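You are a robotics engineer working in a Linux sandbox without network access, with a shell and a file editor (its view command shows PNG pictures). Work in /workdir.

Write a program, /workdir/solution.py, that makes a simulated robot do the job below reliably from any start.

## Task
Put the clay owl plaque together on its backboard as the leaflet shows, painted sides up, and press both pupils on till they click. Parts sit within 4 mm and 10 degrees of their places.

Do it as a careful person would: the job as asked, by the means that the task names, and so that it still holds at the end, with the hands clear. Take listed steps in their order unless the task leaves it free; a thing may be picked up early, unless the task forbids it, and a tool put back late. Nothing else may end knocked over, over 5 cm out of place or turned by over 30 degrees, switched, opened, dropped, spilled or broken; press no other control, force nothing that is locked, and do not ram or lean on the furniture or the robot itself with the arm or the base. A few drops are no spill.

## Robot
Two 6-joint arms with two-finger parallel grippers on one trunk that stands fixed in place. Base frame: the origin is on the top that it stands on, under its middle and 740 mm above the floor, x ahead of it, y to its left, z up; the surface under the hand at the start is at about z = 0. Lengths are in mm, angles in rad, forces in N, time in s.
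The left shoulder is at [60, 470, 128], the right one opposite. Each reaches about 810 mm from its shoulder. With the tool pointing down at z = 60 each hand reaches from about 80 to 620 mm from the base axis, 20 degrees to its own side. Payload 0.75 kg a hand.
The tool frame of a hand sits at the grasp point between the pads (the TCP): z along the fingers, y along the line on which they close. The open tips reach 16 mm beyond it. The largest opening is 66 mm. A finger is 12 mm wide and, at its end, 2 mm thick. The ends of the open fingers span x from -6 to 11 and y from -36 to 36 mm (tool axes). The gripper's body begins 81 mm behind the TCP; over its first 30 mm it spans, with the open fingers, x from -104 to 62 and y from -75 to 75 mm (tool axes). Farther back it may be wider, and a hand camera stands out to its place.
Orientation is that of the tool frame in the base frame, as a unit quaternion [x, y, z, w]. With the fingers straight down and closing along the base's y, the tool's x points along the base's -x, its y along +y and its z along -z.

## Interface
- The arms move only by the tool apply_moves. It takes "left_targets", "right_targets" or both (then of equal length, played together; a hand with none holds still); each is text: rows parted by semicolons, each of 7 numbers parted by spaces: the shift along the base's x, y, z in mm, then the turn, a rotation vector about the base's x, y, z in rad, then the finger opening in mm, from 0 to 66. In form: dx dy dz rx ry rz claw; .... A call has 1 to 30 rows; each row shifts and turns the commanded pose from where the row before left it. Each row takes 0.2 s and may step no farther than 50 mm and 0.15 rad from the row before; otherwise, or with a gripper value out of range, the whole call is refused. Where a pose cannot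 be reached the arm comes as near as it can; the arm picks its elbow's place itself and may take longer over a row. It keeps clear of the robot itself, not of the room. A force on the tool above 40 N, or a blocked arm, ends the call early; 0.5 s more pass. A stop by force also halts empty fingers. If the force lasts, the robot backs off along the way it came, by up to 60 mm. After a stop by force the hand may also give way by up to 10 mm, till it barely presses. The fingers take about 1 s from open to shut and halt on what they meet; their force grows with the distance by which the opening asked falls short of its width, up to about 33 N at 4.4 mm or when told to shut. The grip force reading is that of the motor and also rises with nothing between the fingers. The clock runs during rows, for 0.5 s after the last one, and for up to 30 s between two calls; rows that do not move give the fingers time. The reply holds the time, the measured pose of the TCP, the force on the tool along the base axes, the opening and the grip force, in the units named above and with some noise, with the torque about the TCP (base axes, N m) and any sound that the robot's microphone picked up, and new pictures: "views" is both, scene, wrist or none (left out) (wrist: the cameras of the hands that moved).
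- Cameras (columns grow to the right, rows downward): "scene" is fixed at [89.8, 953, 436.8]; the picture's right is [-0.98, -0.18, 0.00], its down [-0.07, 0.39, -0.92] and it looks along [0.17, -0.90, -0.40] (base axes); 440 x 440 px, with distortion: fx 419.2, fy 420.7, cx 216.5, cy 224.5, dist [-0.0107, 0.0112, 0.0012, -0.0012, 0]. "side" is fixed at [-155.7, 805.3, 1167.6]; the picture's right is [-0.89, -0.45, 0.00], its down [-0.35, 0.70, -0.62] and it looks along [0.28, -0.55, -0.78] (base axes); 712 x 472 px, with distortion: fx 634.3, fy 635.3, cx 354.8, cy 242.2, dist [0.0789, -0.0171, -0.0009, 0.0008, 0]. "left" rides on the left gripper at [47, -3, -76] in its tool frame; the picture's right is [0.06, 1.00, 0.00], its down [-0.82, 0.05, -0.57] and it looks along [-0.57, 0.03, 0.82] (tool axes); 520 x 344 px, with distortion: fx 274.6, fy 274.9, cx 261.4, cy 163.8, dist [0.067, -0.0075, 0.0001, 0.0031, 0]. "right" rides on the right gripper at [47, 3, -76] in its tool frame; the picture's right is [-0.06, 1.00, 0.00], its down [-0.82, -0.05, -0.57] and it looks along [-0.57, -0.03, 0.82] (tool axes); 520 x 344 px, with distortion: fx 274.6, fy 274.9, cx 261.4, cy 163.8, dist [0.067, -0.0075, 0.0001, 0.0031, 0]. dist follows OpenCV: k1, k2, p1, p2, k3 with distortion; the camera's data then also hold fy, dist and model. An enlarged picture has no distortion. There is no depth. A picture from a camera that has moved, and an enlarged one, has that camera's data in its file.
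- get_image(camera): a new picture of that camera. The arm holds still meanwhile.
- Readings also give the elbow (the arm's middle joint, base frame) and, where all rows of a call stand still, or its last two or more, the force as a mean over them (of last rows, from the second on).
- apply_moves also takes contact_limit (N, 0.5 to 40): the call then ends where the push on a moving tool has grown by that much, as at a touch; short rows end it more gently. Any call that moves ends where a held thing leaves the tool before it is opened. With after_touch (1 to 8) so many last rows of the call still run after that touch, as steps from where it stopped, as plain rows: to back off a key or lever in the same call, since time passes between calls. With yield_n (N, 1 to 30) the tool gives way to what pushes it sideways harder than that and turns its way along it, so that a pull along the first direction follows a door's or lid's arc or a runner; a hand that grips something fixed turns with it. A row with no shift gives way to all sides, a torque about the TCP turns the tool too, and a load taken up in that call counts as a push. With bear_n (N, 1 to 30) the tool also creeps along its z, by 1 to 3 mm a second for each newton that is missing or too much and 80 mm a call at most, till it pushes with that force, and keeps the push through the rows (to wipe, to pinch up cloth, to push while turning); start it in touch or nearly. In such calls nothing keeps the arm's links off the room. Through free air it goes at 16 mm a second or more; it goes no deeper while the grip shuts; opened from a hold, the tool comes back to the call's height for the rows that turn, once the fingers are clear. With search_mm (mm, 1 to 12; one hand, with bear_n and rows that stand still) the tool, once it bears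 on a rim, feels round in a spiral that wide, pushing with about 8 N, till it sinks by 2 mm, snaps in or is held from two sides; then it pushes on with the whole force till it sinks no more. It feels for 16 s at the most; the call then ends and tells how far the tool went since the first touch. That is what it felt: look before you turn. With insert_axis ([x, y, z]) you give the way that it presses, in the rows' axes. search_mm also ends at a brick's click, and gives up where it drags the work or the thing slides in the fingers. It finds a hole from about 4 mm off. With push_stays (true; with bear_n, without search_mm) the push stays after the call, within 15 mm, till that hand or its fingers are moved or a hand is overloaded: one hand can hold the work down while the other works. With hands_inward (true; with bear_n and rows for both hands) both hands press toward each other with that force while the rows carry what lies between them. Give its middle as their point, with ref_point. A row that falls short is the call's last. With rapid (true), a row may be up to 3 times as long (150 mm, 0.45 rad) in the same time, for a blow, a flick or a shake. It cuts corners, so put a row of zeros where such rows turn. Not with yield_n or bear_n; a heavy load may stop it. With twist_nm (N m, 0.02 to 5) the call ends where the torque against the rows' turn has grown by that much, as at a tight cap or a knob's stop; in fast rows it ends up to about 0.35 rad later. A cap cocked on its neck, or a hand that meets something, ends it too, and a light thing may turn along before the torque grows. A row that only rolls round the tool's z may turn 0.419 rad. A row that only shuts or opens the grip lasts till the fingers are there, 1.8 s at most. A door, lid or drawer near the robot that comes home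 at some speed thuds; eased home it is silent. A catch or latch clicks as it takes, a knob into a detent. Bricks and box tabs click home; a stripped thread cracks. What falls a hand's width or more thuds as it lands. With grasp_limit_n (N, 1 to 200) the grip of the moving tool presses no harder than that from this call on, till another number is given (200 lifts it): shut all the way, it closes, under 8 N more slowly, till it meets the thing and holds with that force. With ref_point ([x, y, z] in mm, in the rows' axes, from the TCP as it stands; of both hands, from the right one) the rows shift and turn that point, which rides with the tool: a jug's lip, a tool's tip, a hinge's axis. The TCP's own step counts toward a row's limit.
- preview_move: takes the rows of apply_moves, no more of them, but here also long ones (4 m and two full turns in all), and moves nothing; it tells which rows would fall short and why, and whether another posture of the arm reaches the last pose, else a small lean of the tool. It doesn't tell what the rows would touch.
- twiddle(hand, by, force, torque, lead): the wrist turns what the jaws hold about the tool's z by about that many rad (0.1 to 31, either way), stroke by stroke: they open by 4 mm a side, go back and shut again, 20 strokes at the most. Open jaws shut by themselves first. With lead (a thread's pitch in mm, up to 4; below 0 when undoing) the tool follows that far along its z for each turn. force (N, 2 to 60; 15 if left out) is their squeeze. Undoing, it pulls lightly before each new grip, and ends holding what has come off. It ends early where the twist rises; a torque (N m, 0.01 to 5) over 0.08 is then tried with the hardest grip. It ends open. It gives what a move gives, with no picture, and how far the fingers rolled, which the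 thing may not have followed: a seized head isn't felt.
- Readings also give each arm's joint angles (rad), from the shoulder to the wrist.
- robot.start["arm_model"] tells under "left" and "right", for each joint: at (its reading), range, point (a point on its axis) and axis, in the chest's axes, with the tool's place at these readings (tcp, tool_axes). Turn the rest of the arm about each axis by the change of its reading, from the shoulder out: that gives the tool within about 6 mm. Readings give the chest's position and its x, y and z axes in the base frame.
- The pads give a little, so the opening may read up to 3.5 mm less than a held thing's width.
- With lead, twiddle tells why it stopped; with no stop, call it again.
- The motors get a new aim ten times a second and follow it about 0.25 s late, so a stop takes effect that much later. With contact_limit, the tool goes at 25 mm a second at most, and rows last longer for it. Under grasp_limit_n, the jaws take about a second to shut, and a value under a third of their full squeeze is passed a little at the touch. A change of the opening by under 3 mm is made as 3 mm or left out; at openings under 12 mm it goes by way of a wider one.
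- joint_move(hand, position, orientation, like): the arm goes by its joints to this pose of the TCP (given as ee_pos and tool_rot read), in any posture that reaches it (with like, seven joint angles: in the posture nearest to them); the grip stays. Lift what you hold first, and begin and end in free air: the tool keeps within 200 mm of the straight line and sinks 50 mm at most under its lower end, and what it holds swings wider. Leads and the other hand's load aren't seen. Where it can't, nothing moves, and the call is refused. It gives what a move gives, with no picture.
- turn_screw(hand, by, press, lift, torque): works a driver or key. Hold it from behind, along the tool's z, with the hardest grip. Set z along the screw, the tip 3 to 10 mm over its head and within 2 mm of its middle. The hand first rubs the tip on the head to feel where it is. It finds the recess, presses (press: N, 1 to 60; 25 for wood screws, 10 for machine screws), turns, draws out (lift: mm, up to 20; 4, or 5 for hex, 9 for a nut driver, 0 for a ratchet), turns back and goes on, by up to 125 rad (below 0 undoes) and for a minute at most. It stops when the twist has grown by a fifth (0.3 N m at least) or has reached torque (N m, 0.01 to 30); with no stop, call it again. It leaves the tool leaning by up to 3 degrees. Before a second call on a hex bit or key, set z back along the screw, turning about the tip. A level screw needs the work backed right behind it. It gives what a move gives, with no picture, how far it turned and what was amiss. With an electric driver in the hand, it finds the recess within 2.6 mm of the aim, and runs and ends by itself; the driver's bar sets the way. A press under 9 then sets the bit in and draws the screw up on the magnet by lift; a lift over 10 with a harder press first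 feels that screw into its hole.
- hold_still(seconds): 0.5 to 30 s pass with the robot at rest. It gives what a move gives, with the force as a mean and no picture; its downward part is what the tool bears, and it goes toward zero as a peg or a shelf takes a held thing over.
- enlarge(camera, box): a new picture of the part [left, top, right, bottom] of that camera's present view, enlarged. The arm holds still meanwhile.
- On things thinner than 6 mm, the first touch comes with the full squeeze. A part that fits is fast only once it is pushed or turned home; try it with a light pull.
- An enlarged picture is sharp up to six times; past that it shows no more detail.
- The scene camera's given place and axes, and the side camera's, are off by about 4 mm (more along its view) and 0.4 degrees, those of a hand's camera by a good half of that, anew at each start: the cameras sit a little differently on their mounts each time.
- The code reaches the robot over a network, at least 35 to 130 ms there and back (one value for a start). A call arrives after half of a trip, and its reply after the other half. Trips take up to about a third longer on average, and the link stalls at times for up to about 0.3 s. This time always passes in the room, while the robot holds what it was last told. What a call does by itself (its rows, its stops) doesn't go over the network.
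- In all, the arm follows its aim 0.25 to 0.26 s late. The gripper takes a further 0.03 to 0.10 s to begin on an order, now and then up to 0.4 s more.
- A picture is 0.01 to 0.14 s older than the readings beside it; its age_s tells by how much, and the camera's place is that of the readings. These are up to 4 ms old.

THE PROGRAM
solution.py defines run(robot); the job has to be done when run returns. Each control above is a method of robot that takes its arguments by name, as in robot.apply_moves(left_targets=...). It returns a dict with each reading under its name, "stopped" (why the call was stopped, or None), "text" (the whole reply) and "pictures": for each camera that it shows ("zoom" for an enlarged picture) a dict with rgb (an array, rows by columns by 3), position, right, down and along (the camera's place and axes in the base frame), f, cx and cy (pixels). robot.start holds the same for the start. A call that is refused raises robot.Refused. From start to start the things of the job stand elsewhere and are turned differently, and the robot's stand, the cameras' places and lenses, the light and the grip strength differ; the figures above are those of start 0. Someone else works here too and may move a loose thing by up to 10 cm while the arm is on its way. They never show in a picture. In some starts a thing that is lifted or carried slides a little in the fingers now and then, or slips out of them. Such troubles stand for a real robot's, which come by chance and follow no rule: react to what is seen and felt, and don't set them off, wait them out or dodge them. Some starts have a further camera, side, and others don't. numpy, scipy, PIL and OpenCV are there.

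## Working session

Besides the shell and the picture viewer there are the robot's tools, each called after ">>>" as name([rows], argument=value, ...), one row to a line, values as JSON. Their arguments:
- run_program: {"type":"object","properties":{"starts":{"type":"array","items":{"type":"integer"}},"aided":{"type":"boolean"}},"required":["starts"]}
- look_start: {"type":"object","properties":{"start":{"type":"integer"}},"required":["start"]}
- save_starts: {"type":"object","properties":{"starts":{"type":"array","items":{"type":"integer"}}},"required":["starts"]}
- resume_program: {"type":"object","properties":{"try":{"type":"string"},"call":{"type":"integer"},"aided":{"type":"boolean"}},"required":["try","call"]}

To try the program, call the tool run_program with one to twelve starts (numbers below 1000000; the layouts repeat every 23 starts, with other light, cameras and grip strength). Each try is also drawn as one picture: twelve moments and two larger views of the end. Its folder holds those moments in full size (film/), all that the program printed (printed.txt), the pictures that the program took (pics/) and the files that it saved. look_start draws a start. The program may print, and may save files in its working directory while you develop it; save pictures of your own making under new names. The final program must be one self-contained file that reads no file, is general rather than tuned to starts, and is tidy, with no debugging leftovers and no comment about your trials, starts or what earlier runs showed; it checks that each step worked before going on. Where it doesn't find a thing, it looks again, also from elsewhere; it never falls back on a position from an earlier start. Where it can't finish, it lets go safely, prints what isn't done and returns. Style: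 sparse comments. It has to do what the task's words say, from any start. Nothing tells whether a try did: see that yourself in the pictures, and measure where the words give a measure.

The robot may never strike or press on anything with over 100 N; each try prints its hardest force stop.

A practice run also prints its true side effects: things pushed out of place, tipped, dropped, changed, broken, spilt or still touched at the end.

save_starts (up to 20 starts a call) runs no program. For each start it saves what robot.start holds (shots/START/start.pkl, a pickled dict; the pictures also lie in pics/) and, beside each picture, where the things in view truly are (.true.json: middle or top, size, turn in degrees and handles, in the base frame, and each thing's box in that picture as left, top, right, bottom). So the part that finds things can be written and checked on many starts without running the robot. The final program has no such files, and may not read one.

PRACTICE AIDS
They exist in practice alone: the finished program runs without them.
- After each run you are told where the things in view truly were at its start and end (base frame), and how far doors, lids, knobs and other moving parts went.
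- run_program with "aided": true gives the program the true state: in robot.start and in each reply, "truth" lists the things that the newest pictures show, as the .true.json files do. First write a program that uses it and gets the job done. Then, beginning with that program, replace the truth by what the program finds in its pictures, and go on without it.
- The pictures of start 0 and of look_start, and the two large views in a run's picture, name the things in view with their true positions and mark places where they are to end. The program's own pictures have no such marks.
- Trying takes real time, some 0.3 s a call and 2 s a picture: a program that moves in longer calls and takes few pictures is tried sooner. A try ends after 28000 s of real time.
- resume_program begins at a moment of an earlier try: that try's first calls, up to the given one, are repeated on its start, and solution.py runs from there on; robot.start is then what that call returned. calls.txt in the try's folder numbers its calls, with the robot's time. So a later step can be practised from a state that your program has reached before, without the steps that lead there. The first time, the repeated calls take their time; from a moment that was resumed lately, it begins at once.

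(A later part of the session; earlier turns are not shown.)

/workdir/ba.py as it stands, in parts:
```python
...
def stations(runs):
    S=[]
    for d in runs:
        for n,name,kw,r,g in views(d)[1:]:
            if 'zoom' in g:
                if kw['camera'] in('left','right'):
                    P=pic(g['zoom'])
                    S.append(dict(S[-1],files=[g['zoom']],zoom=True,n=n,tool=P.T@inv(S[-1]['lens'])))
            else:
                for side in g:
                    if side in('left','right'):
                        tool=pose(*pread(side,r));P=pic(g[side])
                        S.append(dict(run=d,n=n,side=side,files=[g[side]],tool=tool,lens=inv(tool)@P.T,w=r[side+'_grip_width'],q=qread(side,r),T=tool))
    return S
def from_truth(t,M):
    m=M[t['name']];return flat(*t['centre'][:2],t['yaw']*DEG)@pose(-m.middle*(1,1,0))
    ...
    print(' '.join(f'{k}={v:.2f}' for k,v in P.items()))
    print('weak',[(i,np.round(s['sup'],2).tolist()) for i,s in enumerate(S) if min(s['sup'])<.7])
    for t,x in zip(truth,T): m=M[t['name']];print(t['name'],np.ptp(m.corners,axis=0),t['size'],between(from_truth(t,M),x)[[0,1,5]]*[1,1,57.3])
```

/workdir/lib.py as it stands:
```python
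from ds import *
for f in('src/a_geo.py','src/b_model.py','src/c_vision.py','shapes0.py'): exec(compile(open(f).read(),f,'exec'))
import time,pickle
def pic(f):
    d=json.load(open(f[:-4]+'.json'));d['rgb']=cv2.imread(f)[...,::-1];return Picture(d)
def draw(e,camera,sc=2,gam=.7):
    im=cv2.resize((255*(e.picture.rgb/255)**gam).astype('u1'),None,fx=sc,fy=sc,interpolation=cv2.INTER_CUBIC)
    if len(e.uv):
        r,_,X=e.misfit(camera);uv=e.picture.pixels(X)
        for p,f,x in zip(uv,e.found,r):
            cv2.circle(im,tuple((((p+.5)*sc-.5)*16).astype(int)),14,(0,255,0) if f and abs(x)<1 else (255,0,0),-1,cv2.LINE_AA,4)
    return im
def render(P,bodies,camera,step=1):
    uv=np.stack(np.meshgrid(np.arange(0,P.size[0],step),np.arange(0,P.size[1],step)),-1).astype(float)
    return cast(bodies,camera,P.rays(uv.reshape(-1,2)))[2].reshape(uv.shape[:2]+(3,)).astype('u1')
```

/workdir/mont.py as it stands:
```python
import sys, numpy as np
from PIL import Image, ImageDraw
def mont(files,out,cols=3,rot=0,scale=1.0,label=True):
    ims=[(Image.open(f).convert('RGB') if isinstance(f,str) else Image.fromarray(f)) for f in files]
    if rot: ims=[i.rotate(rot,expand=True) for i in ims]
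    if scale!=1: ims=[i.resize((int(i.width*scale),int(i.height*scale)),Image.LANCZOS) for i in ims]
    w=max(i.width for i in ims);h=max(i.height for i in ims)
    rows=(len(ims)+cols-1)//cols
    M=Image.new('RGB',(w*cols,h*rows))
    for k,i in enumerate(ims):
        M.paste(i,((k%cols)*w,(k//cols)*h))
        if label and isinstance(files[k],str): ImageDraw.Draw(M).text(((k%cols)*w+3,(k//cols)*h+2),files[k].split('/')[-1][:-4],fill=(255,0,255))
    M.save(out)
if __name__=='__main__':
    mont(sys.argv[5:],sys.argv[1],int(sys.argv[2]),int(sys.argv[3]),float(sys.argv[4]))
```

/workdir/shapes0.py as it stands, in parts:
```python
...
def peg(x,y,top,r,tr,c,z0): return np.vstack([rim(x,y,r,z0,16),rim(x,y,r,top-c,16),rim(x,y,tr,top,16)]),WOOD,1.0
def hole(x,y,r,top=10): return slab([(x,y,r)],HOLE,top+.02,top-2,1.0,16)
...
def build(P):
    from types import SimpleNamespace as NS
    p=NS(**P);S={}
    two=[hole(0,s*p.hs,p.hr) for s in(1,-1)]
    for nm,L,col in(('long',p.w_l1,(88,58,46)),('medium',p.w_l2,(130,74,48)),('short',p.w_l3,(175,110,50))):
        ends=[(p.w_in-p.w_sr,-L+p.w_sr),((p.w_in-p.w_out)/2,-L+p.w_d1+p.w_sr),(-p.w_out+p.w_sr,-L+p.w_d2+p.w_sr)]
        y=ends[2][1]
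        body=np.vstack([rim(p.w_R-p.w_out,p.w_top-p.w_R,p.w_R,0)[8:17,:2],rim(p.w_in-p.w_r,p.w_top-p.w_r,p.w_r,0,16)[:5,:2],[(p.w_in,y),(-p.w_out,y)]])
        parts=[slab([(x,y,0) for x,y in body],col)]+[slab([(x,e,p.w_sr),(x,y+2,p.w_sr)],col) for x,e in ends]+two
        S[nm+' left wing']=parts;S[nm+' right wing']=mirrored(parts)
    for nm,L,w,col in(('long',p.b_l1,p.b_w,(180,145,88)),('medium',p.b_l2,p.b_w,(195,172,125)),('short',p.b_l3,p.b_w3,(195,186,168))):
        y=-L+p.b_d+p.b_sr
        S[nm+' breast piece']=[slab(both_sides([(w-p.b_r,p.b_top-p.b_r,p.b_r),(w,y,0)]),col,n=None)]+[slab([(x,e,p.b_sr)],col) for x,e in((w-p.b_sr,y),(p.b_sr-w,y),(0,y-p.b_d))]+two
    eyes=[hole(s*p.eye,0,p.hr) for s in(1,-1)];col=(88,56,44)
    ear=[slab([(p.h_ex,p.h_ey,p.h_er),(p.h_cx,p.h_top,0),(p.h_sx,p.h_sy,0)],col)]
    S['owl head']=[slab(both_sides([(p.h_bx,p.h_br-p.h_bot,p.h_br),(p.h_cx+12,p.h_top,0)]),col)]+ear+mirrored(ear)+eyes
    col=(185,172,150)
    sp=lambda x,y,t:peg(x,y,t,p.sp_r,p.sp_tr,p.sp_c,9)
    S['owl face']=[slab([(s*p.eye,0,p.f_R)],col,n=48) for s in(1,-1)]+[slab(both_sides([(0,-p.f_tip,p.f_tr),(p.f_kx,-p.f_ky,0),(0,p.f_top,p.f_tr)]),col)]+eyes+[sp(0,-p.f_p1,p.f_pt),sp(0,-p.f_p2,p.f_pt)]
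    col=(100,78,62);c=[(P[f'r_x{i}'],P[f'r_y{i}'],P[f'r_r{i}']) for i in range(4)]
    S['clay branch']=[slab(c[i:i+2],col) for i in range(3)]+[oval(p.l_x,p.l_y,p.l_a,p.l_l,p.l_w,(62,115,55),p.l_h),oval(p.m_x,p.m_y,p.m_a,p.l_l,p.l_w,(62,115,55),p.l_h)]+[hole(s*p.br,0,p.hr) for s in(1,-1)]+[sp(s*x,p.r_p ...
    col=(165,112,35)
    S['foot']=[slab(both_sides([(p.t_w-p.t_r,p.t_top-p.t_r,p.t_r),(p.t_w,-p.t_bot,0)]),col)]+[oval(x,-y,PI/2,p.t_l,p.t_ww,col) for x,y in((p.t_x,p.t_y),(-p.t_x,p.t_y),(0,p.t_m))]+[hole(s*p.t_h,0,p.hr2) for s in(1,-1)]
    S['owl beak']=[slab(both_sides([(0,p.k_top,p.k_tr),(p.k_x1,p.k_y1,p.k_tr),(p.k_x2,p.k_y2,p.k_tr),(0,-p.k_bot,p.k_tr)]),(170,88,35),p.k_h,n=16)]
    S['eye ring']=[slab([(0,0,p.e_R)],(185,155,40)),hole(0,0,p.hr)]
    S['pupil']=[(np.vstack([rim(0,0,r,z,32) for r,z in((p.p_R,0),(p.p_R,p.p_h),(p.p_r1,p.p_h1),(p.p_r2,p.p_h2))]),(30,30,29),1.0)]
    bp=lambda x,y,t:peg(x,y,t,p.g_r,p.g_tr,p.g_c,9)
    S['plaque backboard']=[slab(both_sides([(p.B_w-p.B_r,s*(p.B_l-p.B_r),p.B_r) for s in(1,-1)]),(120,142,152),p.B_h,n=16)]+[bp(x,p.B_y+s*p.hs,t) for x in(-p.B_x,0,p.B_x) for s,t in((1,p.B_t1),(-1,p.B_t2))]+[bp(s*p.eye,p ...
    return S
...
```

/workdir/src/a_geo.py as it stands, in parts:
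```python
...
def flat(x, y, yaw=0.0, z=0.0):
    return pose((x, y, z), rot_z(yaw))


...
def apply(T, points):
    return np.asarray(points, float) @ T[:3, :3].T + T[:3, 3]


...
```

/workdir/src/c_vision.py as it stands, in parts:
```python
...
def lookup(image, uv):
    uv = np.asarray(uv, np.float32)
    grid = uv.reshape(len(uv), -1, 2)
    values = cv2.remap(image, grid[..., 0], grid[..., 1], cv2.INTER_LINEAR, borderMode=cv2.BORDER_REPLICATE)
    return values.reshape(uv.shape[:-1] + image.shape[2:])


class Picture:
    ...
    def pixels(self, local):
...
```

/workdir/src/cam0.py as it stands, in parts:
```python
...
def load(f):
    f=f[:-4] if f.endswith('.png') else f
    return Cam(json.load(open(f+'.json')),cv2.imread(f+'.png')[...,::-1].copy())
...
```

View /workdir/tmp/a.png

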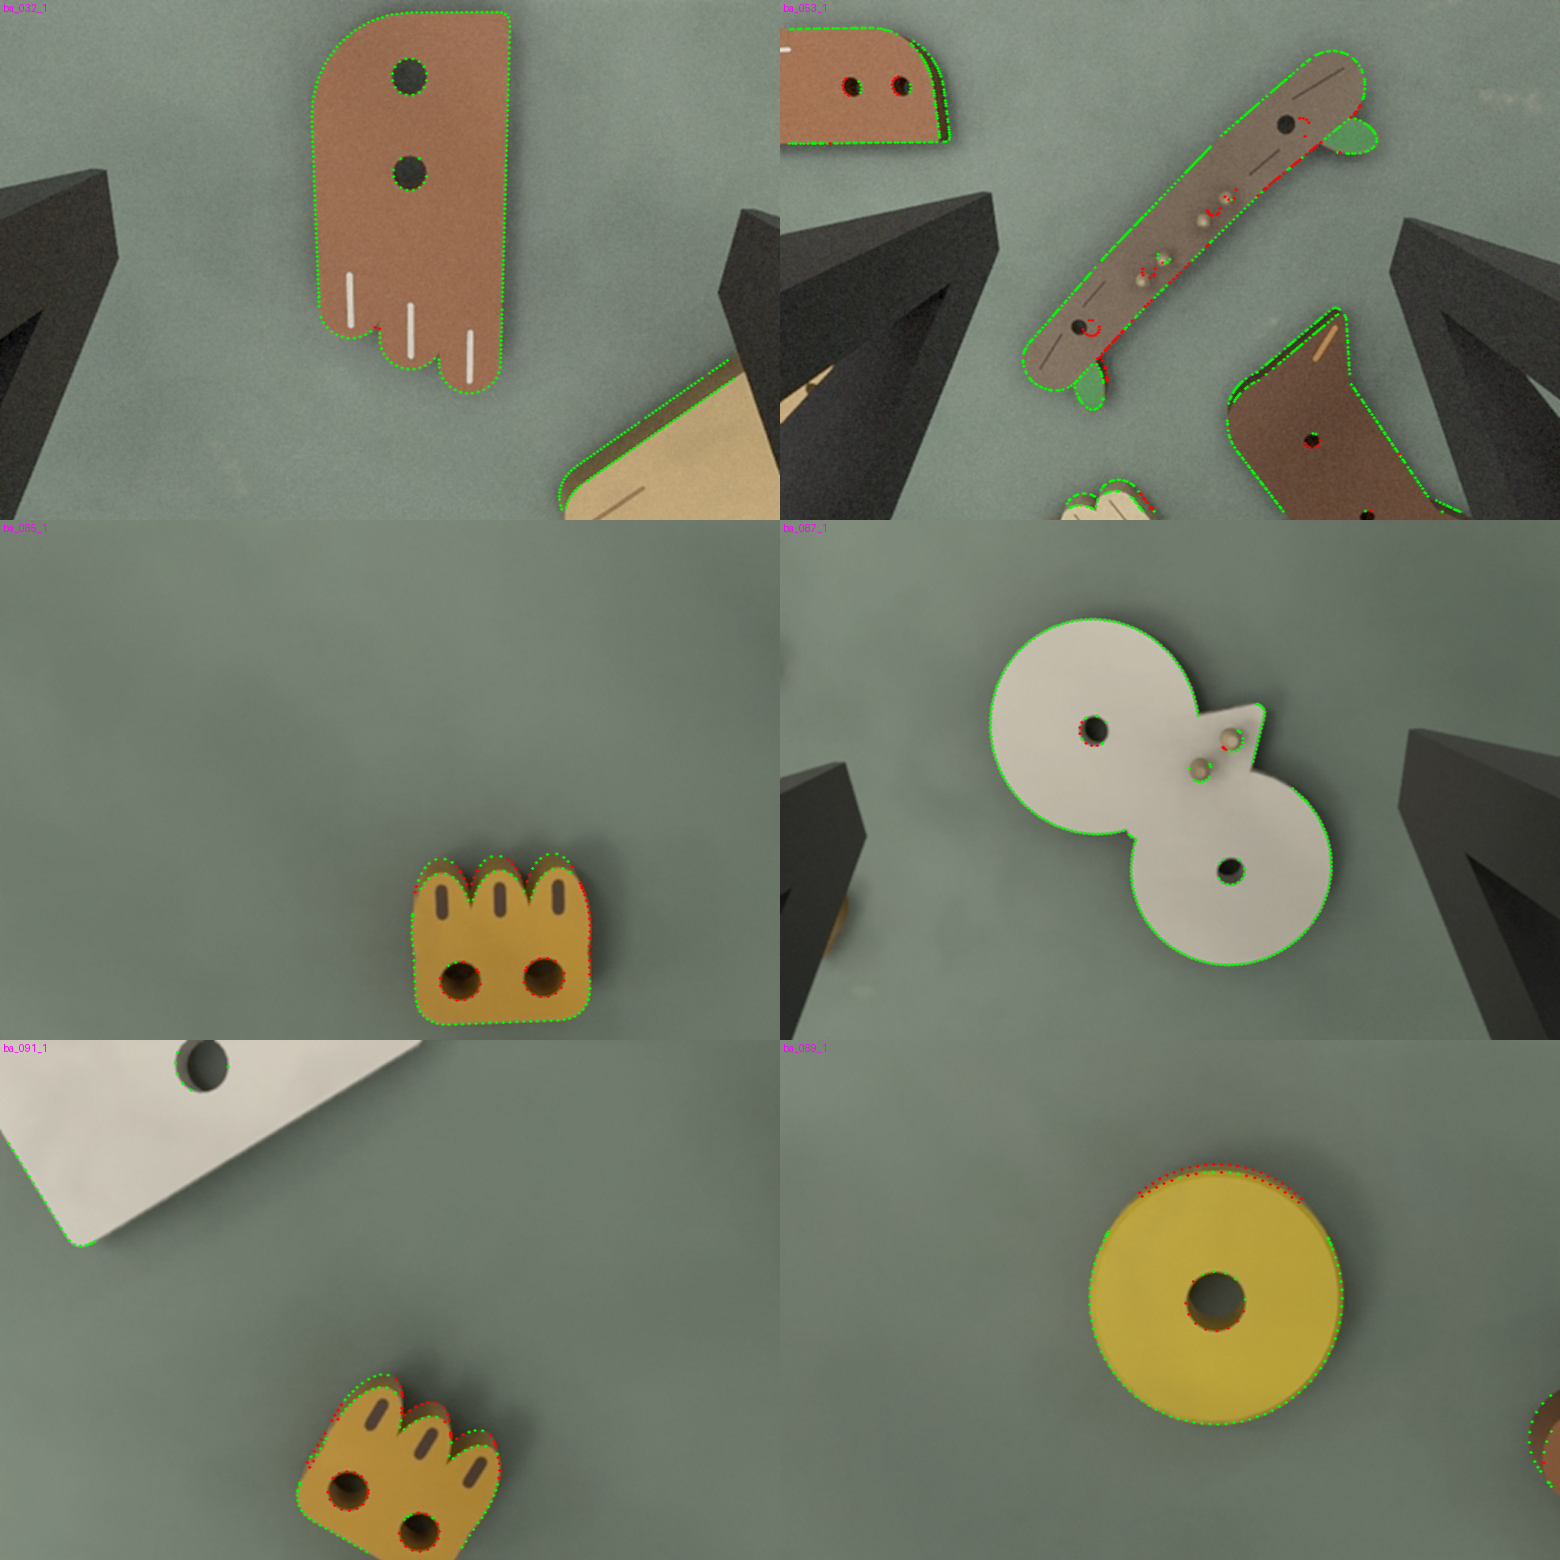

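```bash
cd /workdir && python3 - <<'E'
s=open('shapes0.py').read()
s=s.replace("bp=lambda x,y,t:peg(x,y,t,p.g_r,p.g_tr,p.g_c,9)","bp=lambda x,y,t:peg(x,y,t,p.g_r,p.g_tr,p.g_c,p.B_h+.02)")
s=s.replace("sp=lambda x,y,t:peg(x,y,t,p.sp_r,p.sp_tr,p.sp_c,9)","sp=lambda x,y,t:peg(x,y,t,p.sp_r,p.sp_tr,p.sp_c,10.02)")
s=s.replace("    return S\ndef finger","    for k,v in S.items(): S[k]=[(c,tuple(.25*np.array(v[0][1])+4) if col==HOLE else col,sh) for c,col,sh in v]\n    return S\ndef finger")
open('shapes0.py','w').write(s)
s=open('ba.py').read()
s=s.replace("if min(s['sup'])<.7","if s['sup'] and min(s['sup'])<.7")
open('ba.py','w').write(s)
from ba import *
P,T,TS=pickle.load(open('ba.pkl','rb'))
for k in 'r_x0 r_x1 r_x2 r_x3 l_x m_x'.split(): P[k]-=2.9
for k in 'r_y0 r_y1 r_y2 r_y3 l_y m_y'.split(): P[k]+=4.5
P.update(r_p1=12,r_p2=24,r_py=3.5,r_pt=19,B_h=10,B_t1=42,B_t2=42,B_tb=22,B_w=97,B_l=132)
T[15]=T[15]@flat(2.9,-4.5)
pickle.dump((P,T,TS),open('ba.pkl','wb'))
E
time python3 ba.py "[5,4,4,4,3,3,2.5,2,2,2]" | tail -20;  python3 mont.py tmp/a.png 2 0 1 tmp/ba_191_1.png tmp/ba_053_1.png tmp/ba_187_1.png tmp/ba_183_1.png
```

```text
8 2 med 0.146 bias [-0.37 -0.34] sup [0.84 0.99 0.94 0.8  0.95 0.98 0.93 0.98 0.98 0.85 0.97 0.79 0.98 0.79 0.73 0.79 0.82 0.8  0.87 0.92]
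9 2 med 0.146 bias [-0.37 -0.34] sup [0.84 0.99 0.94 0.8  0.95 0.98 0.93 0.98 0.98 0.85 0.97 0.79 0.98 0.79 0.73 0.78 0.82 0.81 0.87 0.92]
hr=3.58 hs=9.51 hr2=2.97 w_top=21.53 w_in=19.98 w_out=20.09 w_R=20.12 w_r=2.17 w_sr=6.85 w_l1=88.23 w_l2=58.22 w_l3=30.28 w_d1=5.74 w_d2=12.98 b_w=28.04 b_w3=28.03 b_top=21.53 b_r=2.19 b_sr=9.63 b_l1=107.08 b_l2=69.16 b_l3=31.08 b_d=3.01 eye=24.01 h_top=27.94 h_bot=30.26 h_bx=39.27 h_br=22.90 h_ex=64.79 h_ey=39.26 h_er=2.62 h_cx=37.83 h_sx=60.51 h_sy=-11.86 f_R=25.03 f_tip=30.07 f_tr=2.23 f_kx=11.87 f_ky=16.03 f_top=9.59 f_p1=12.03 f_p2=22.02 f_pt=18.98 sp_r=2.53 sp_tr=1.33 sp_c=2.24 br=57.93 r_x0=-75.38 r_y0=-0.65 r_r0=13.09 r_x1=-37.24 r_y1=-3.33 r_r1=13.06 r_x2=33.16 r_y2=-1.71 r_r2=13.06 r_x3=80.39 r_y3=1.61 r_r3=13.03 l_x=-69.19 l_y=15.24 l_a=2.14 m_x=76.15 m_y=18.69 m_a=0.94 l_l=13.12 l_w=6.53 l_h=9.34 r_p1=13.05 r_p2=25.23 r_py=2.19 r_pt=18.59 t_w=12.54 t_top=6.54 t_r=4.14 t_bot=4.92 t_x=8.20 t_y=7.03 t_l=9.05 t_ww=4.48 t_m=7.04 t_h=6.01 k_top=7.83 k_tr=1.69 k_x1=6.31 k_y1=-2.46 k_x2=4.50 k_y2=-12.52 k_bot=19.28 k_h=12.97 e_R=14.92 e_c=0.50 p_R=8.51 p_h=7.98 p_r1=7.77 p_h1=9.47 p_r2=2.48 p_h2=12.42 B_w=96.50 B_l=131.49 B_r=25.63 B_h=13.25 B_x=52.01 B_y=23.74 B_ey=79.29 B_by=-102.73 B_t1=42.95 B_t2=42.98 B_te=51.03 B_tb=23.51 g_r=3.00 g_tr=1.62 g_c=2.12
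weak [(83, [0.69]), (99, [0.65]), (101, [0.62]), (109, [0.69]), (127, [0.67]), (129, [0.62]), (132, [0.7]), (137, [0.63]), (145, [0.68]), (147, [0.65]), (154, [0.52]), (157, [0.62]), (191, [0.48])]
plaque backboard [192.99 262.99  51.01] [194.0, 264.0, 51.0] [0.12 0.1  0.16]
long breast piece [ 56.09 128.61  10.02] [56.0, 129.0, 10.0] [-0.04  0.19  0.44]
medium breast piece [56.09 90.7  10.02] [56.0, 91.0, 10.0] [-0.18 -0.1   0.38]
short breast piece [56.06 52.61 10.02] [55.0, 52.0, 10.0] [ 0.28 -0.39 -0.07]
long left wing [ 40.07 109.75  10.02] [40.0, 110.0, 10.0] [-0.06  0.15  0.22]
medium left wing [40.07 79.75 10.02] [40.0, 80.0, 10.0] [ 0.21  0.15 -0.02]
short left wing [40.07 51.81 10.02] [40.0, 51.0, 10.0] [-0.03 -0.04 -0.  ]
long right wing [ 40.07 109.75  10.02] [40.0, 110.0, 10.0] [-0.23  0.04  0.44]
medium right wing [40.07 79.75 10.02] [40.0, 80.0, 10.0] [ 0.04 -0.14 -0.21]
short right wing [40.07 51.81 10.02] [40.0, 52.0, 10.0] [0.04 0.15 0.01]
owl head [134.82  72.14  10.02] [134.0, 72.0, 10.0] [-0.04 -0.22  0.06]
owl face [98.09 57.34 18.98] [97.0, 57.0, 19.0] [-0.07  0.19 -0.03]
owl beak [16.01 30.48 12.97] [16.0, 30.0, 13.0] [ 0.01 -0.1   0.1 ]
eye ring [29.83 29.83 10.02] [30.0, 30.0, 10.0] [-0.14 -0.07 -0.  ]
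eye ring [29.83 29.83 10.02] [30.0, 30.0, 10.0] [0.17 0.12 0.  ]
clay branch [181.89  46.42  18.56] [182.0, 46.0, 19.0] [-0.02 -0.07 -0.01]
real	1m22.857s
user	1m25.235s
sys	0m1.084s
```

View /workdir/tmp/a.png

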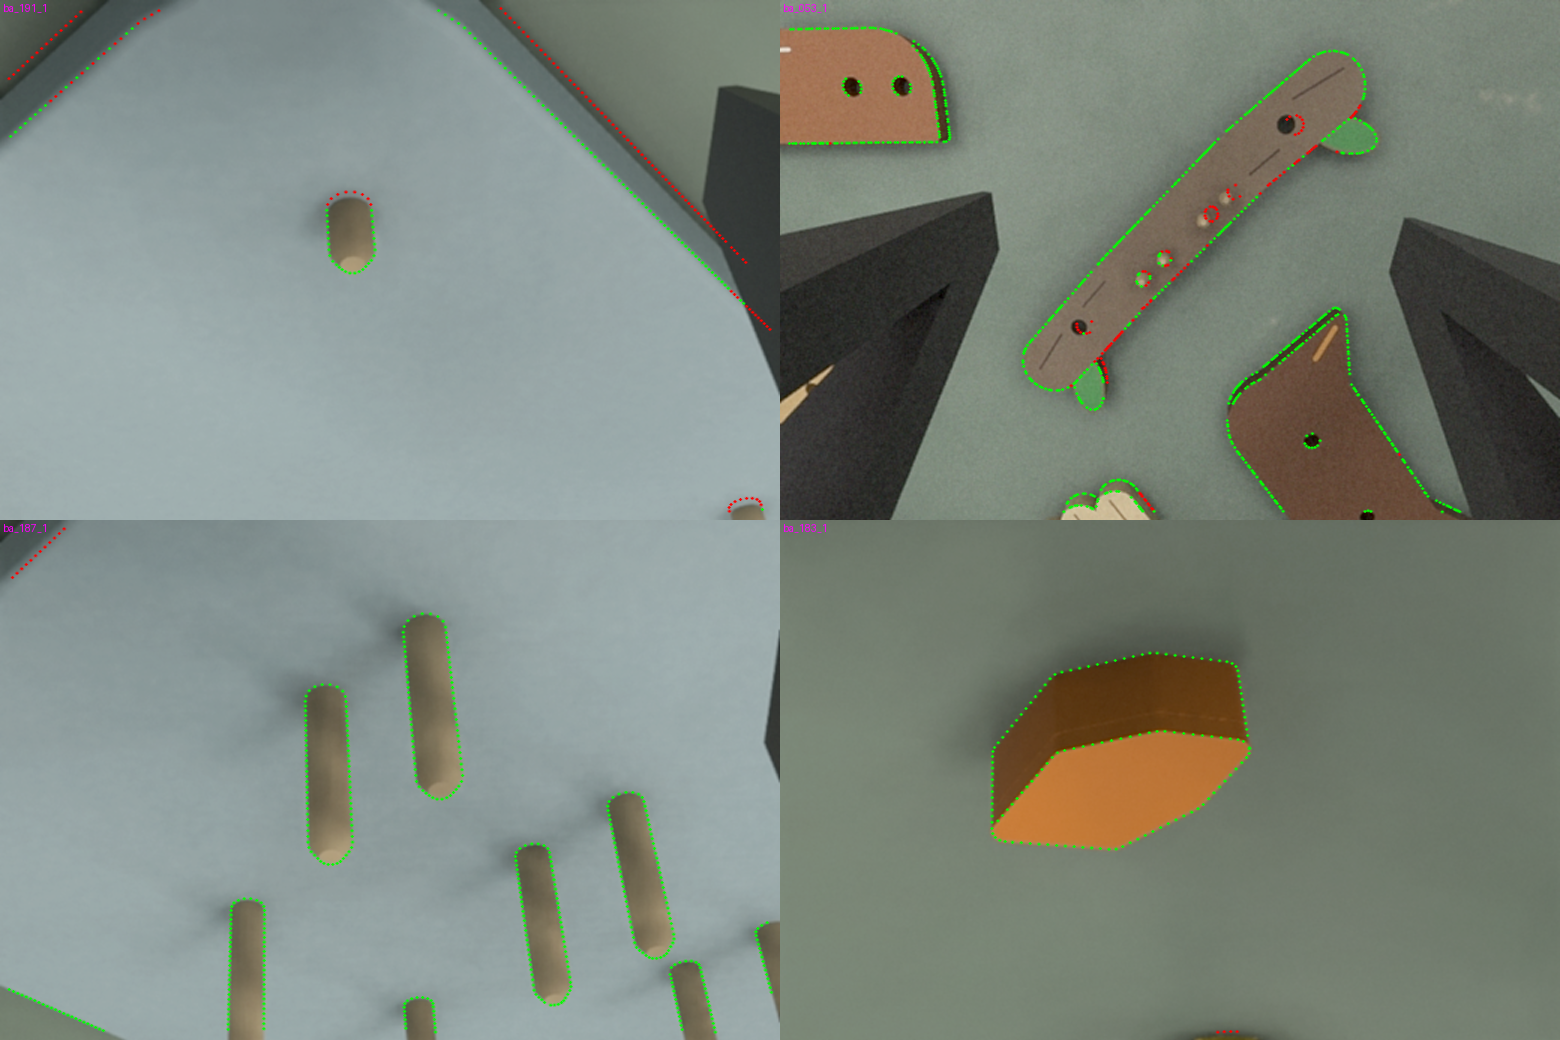

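```bash
cd /workdir && python3 - <<'E'
from ba import *
P,T,TS=pickle.load(open('ba.pkl','rb'))
S=stations(['runs/005_start0','runs/006_start0','runs/007_start0'])
def ortho(i,Tb,z,x0,x1,y0,y1,k=5):
    s=S[i];p=pic(s['files'][0]);cam=TS[i]@s['lens']
    X,Y=np.meshgrid(np.arange(x0,x1,1/k),np.arange(y1,y0,-1/k))
    W=apply(inv(cam)@Tb,np.stack([X,Y,0*X+z],-1))
    im=(255*(lookup(p.rgb,p.pixels(W))/255)**.7).astype('u1').copy()
    for x in range(-100,101,10):
        for y in range(-30,31,10): cv2.circle(im,(int((x-x0)*k),int((y1-y)*k)),1,(255,0,0) if x==0 or y==0 else (0,0,255),-1)
    return im
ims=[ortho(i,T[15],10,-95,100,-22,35,7) for i in(36,53,68,79)]
cv2.imwrite('tmp/a.png',np.vstack(ims)[...,::-1])
E
python3 mont.py tmp/b.png 2 0 1.5 runs/007_start0/pics/059_zoom.png runs/007_start0/pics/058_right.png
```

```text
(no output)
```

View /workdir/tmp/a.png

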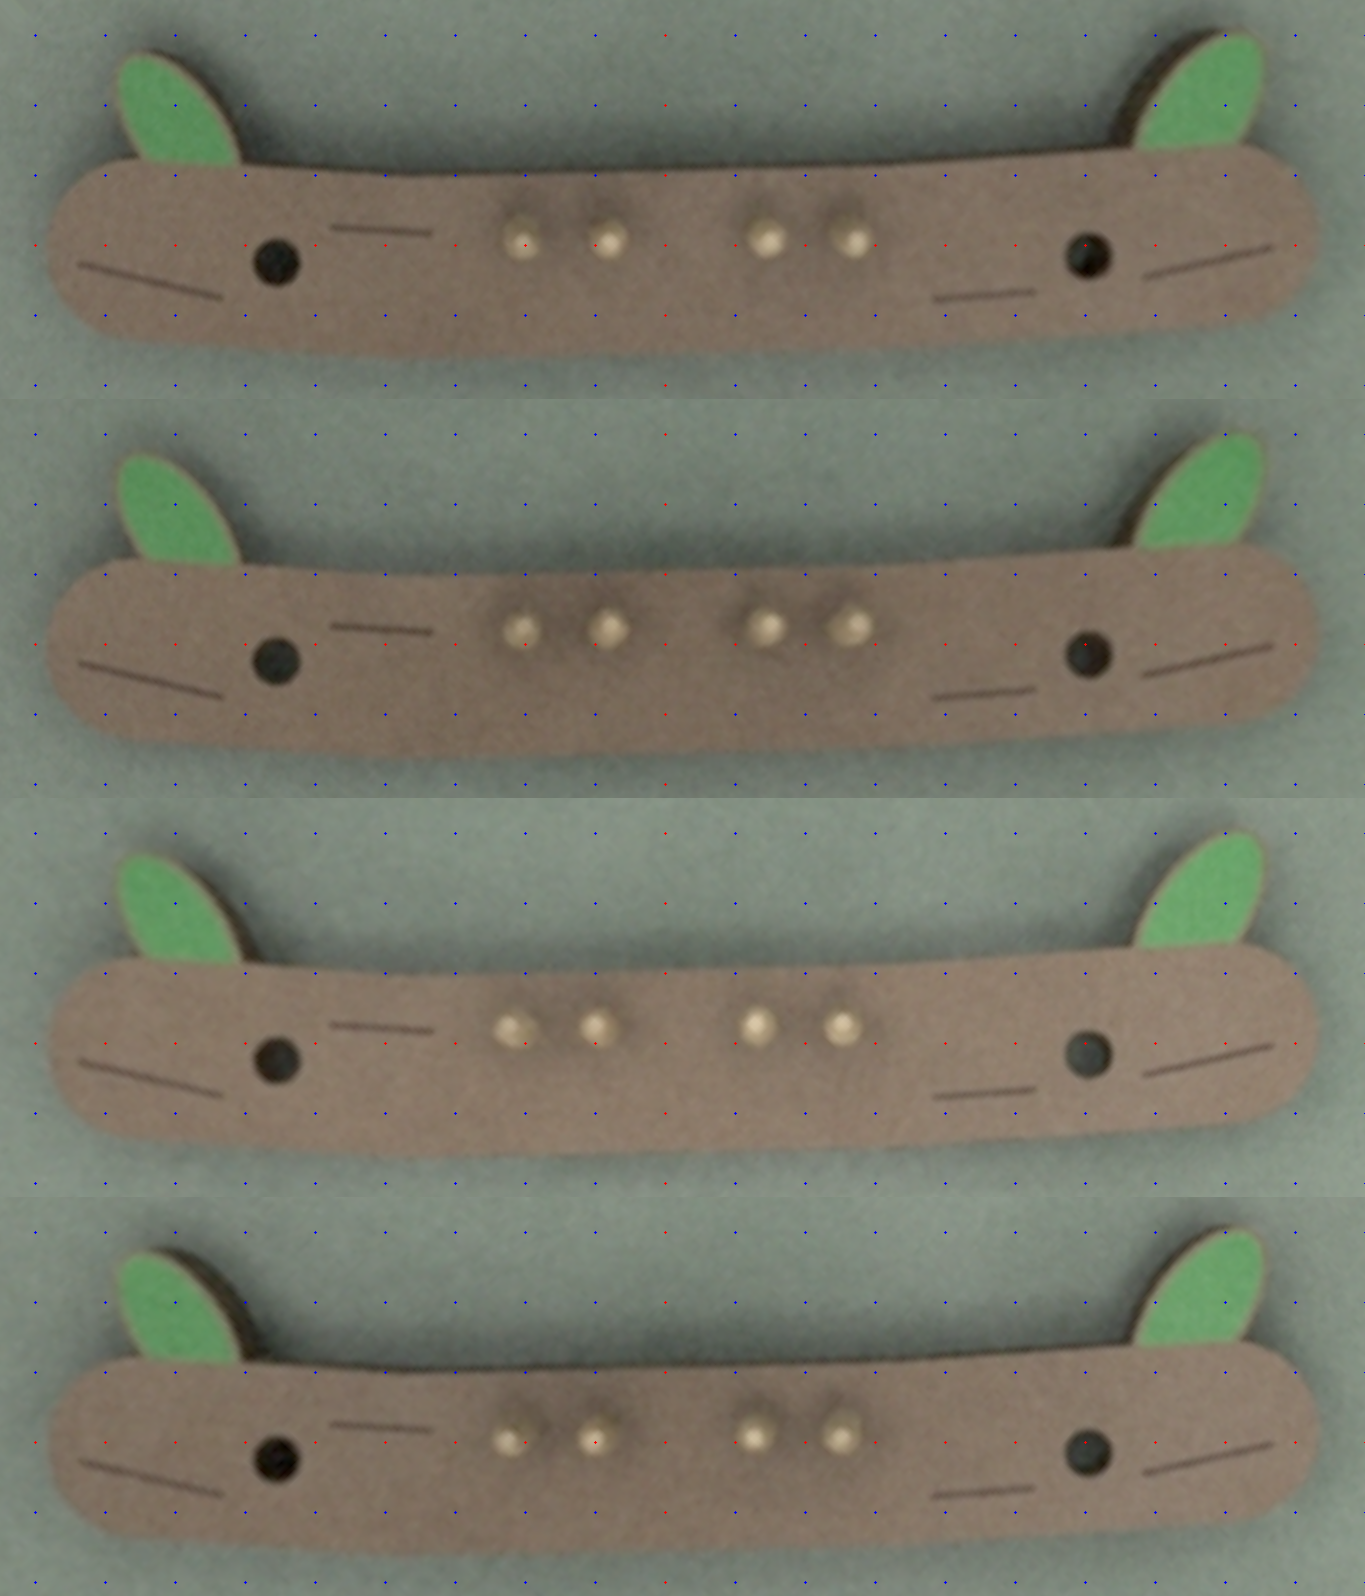

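View /workdir/tmp/b.png

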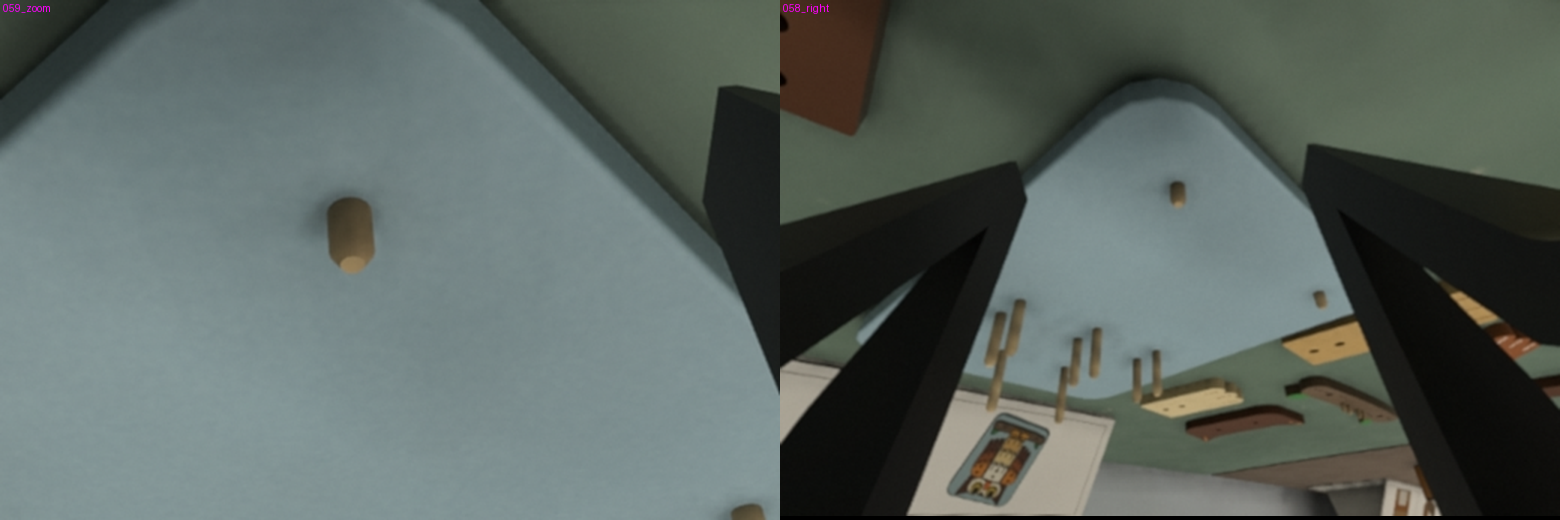

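```bash
cd /workdir && python3 - <<'E'
s=open('shapes0.py').read()
s=s.replace("(120,142,152),p.B_h,n=16)","(120,142,152),p.B_h,p.B_z,n=16)").replace("B_w=97,","B_z=1.2,hr3=3.4,B_w=97,").replace("hole(s*p.br,0,p.hr)","hole(s*p.br,0,p.hr3)")
open('shapes0.py','w').write(s)
from ba import *
P,T,TS=pickle.load(open('ba.pkl','rb'))
D=flat(2.45,-1.95,.45*DEG)
for a,b in[('r_x%d'%i,'r_y%d'%i) for i in range(4)]+[('l_x','l_y'),('m_x','m_y')]: P[a],P[b],_=apply(inv(D),(P[a],P[b],0))
P.update(r_p1=11.5,r_p2=23.5,r_py=3.7,r_pt=19,br=58,B_z=1.5,hr3=3.4)
T[15]=T[15]@D
pickle.dump((P,T,TS),open('ba.pkl','wb'))
E
time python3 ba.py "[3,3,3,3,3,2.5,2,2,2]" | tail -19 | head -4;  python3 mont.py tmp/a.png 2 0 1 tmp/ba_191_1.png tmp/ba_053_1.png tmp/ba_022_0.png tmp/ba_001_0.png
```

```text
8 2 med 0.148 bias [-0.39 -0.36] sup [0.86 0.99 0.94 0.8  0.95 0.98 0.93 0.98 0.98 0.85 0.97 0.79 0.98 0.79 0.73 0.79 0.82 0.8  0.87 0.92]
hr=3.58 hs=9.50 hr2=2.97 w_top=21.52 w_in=19.98 w_out=20.10 w_R=20.11 w_r=2.17 w_sr=6.85 w_l1=88.26 w_l2=58.23 w_l3=30.30 w_d1=5.74 w_d2=12.99 b_w=28.04 b_w3=28.02 b_top=21.53 b_r=2.21 b_sr=9.62 b_l1=107.07 b_l2=69.15 b_l3=31.06 b_d=3.01 eye=24.01 h_top=27.97 h_bot=30.24 h_bx=39.28 h_br=22.89 h_ex=64.80 h_ey=39.29 h_er=2.62 h_cx=37.86 h_sx=60.52 h_sy=-11.79 f_R=25.03 f_tip=30.06 f_tr=2.24 f_kx=11.85 f_ky=16.04 f_top=9.56 f_p1=12.03 f_p2=22.02 f_pt=19.10 sp_r=2.54 sp_tr=1.29 sp_c=2.37 br=57.92 r_x0=-76.80 r_y0=-0.32 r_r0=13.09 r_x1=-38.57 r_y1=-3.02 r_r1=13.06 r_x2=32.38 r_y2=-1.38 r_r2=13.06 r_x3=79.00 r_y3=1.91 r_r3=13.02 l_x=-70.56 l_y=15.43 l_a=2.13 m_x=74.70 m_y=18.86 m_a=0.95 l_l=13.25 l_w=6.55 l_h=9.34 r_p1=11.63 r_p2=23.47 r_py=2.59 r_pt=18.55 t_w=12.54 t_top=6.54 t_r=4.14 t_bot=4.97 t_x=8.20 t_y=7.03 t_l=9.04 t_ww=4.48 t_m=7.04 t_h=6.00 k_top=6.03 k_tr=1.69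 k_x1=6.31 k_y1=-4.25 k_x2=4.50 k_y2=-14.31 k_bot=21.07 k_h=12.97 e_R=14.91 e_c=0.50 p_R=8.51 p_h=7.89 p_r1=7.80 p_h1=9.45 p_r2=2.58 p_h2=12.53 B_z=-1.55 hr3=5.08 B_w=96.50 B_l=131.50 B_r=25.63 B_h=13.18 B_x=52.02 B_y=23.74 B_ey=79.29 B_by=-102.74 B_t1=42.88 B_t2=42.91 B_te=50.96 B_tb=23.47 g_r=3.00 g_tr=1.64 g_c=2.12
weak [(83, [0.69]), (99, [0.65]), (101, [0.62]), (109, [0.69]), (127, [0.67]), (129, [0.62]), (137, [0.63]), (145, [0.68]), (147, [0.66]), (154, [0.52]), (157, [0.61]), (191, [0.49])]
plaque backboard [192.99 262.99  52.48] [194.0, 264.0, 51.0] [0.15 0.1  0.16]
real	1m9.497s
user	1m11.453s
sys	0m1.001s
```

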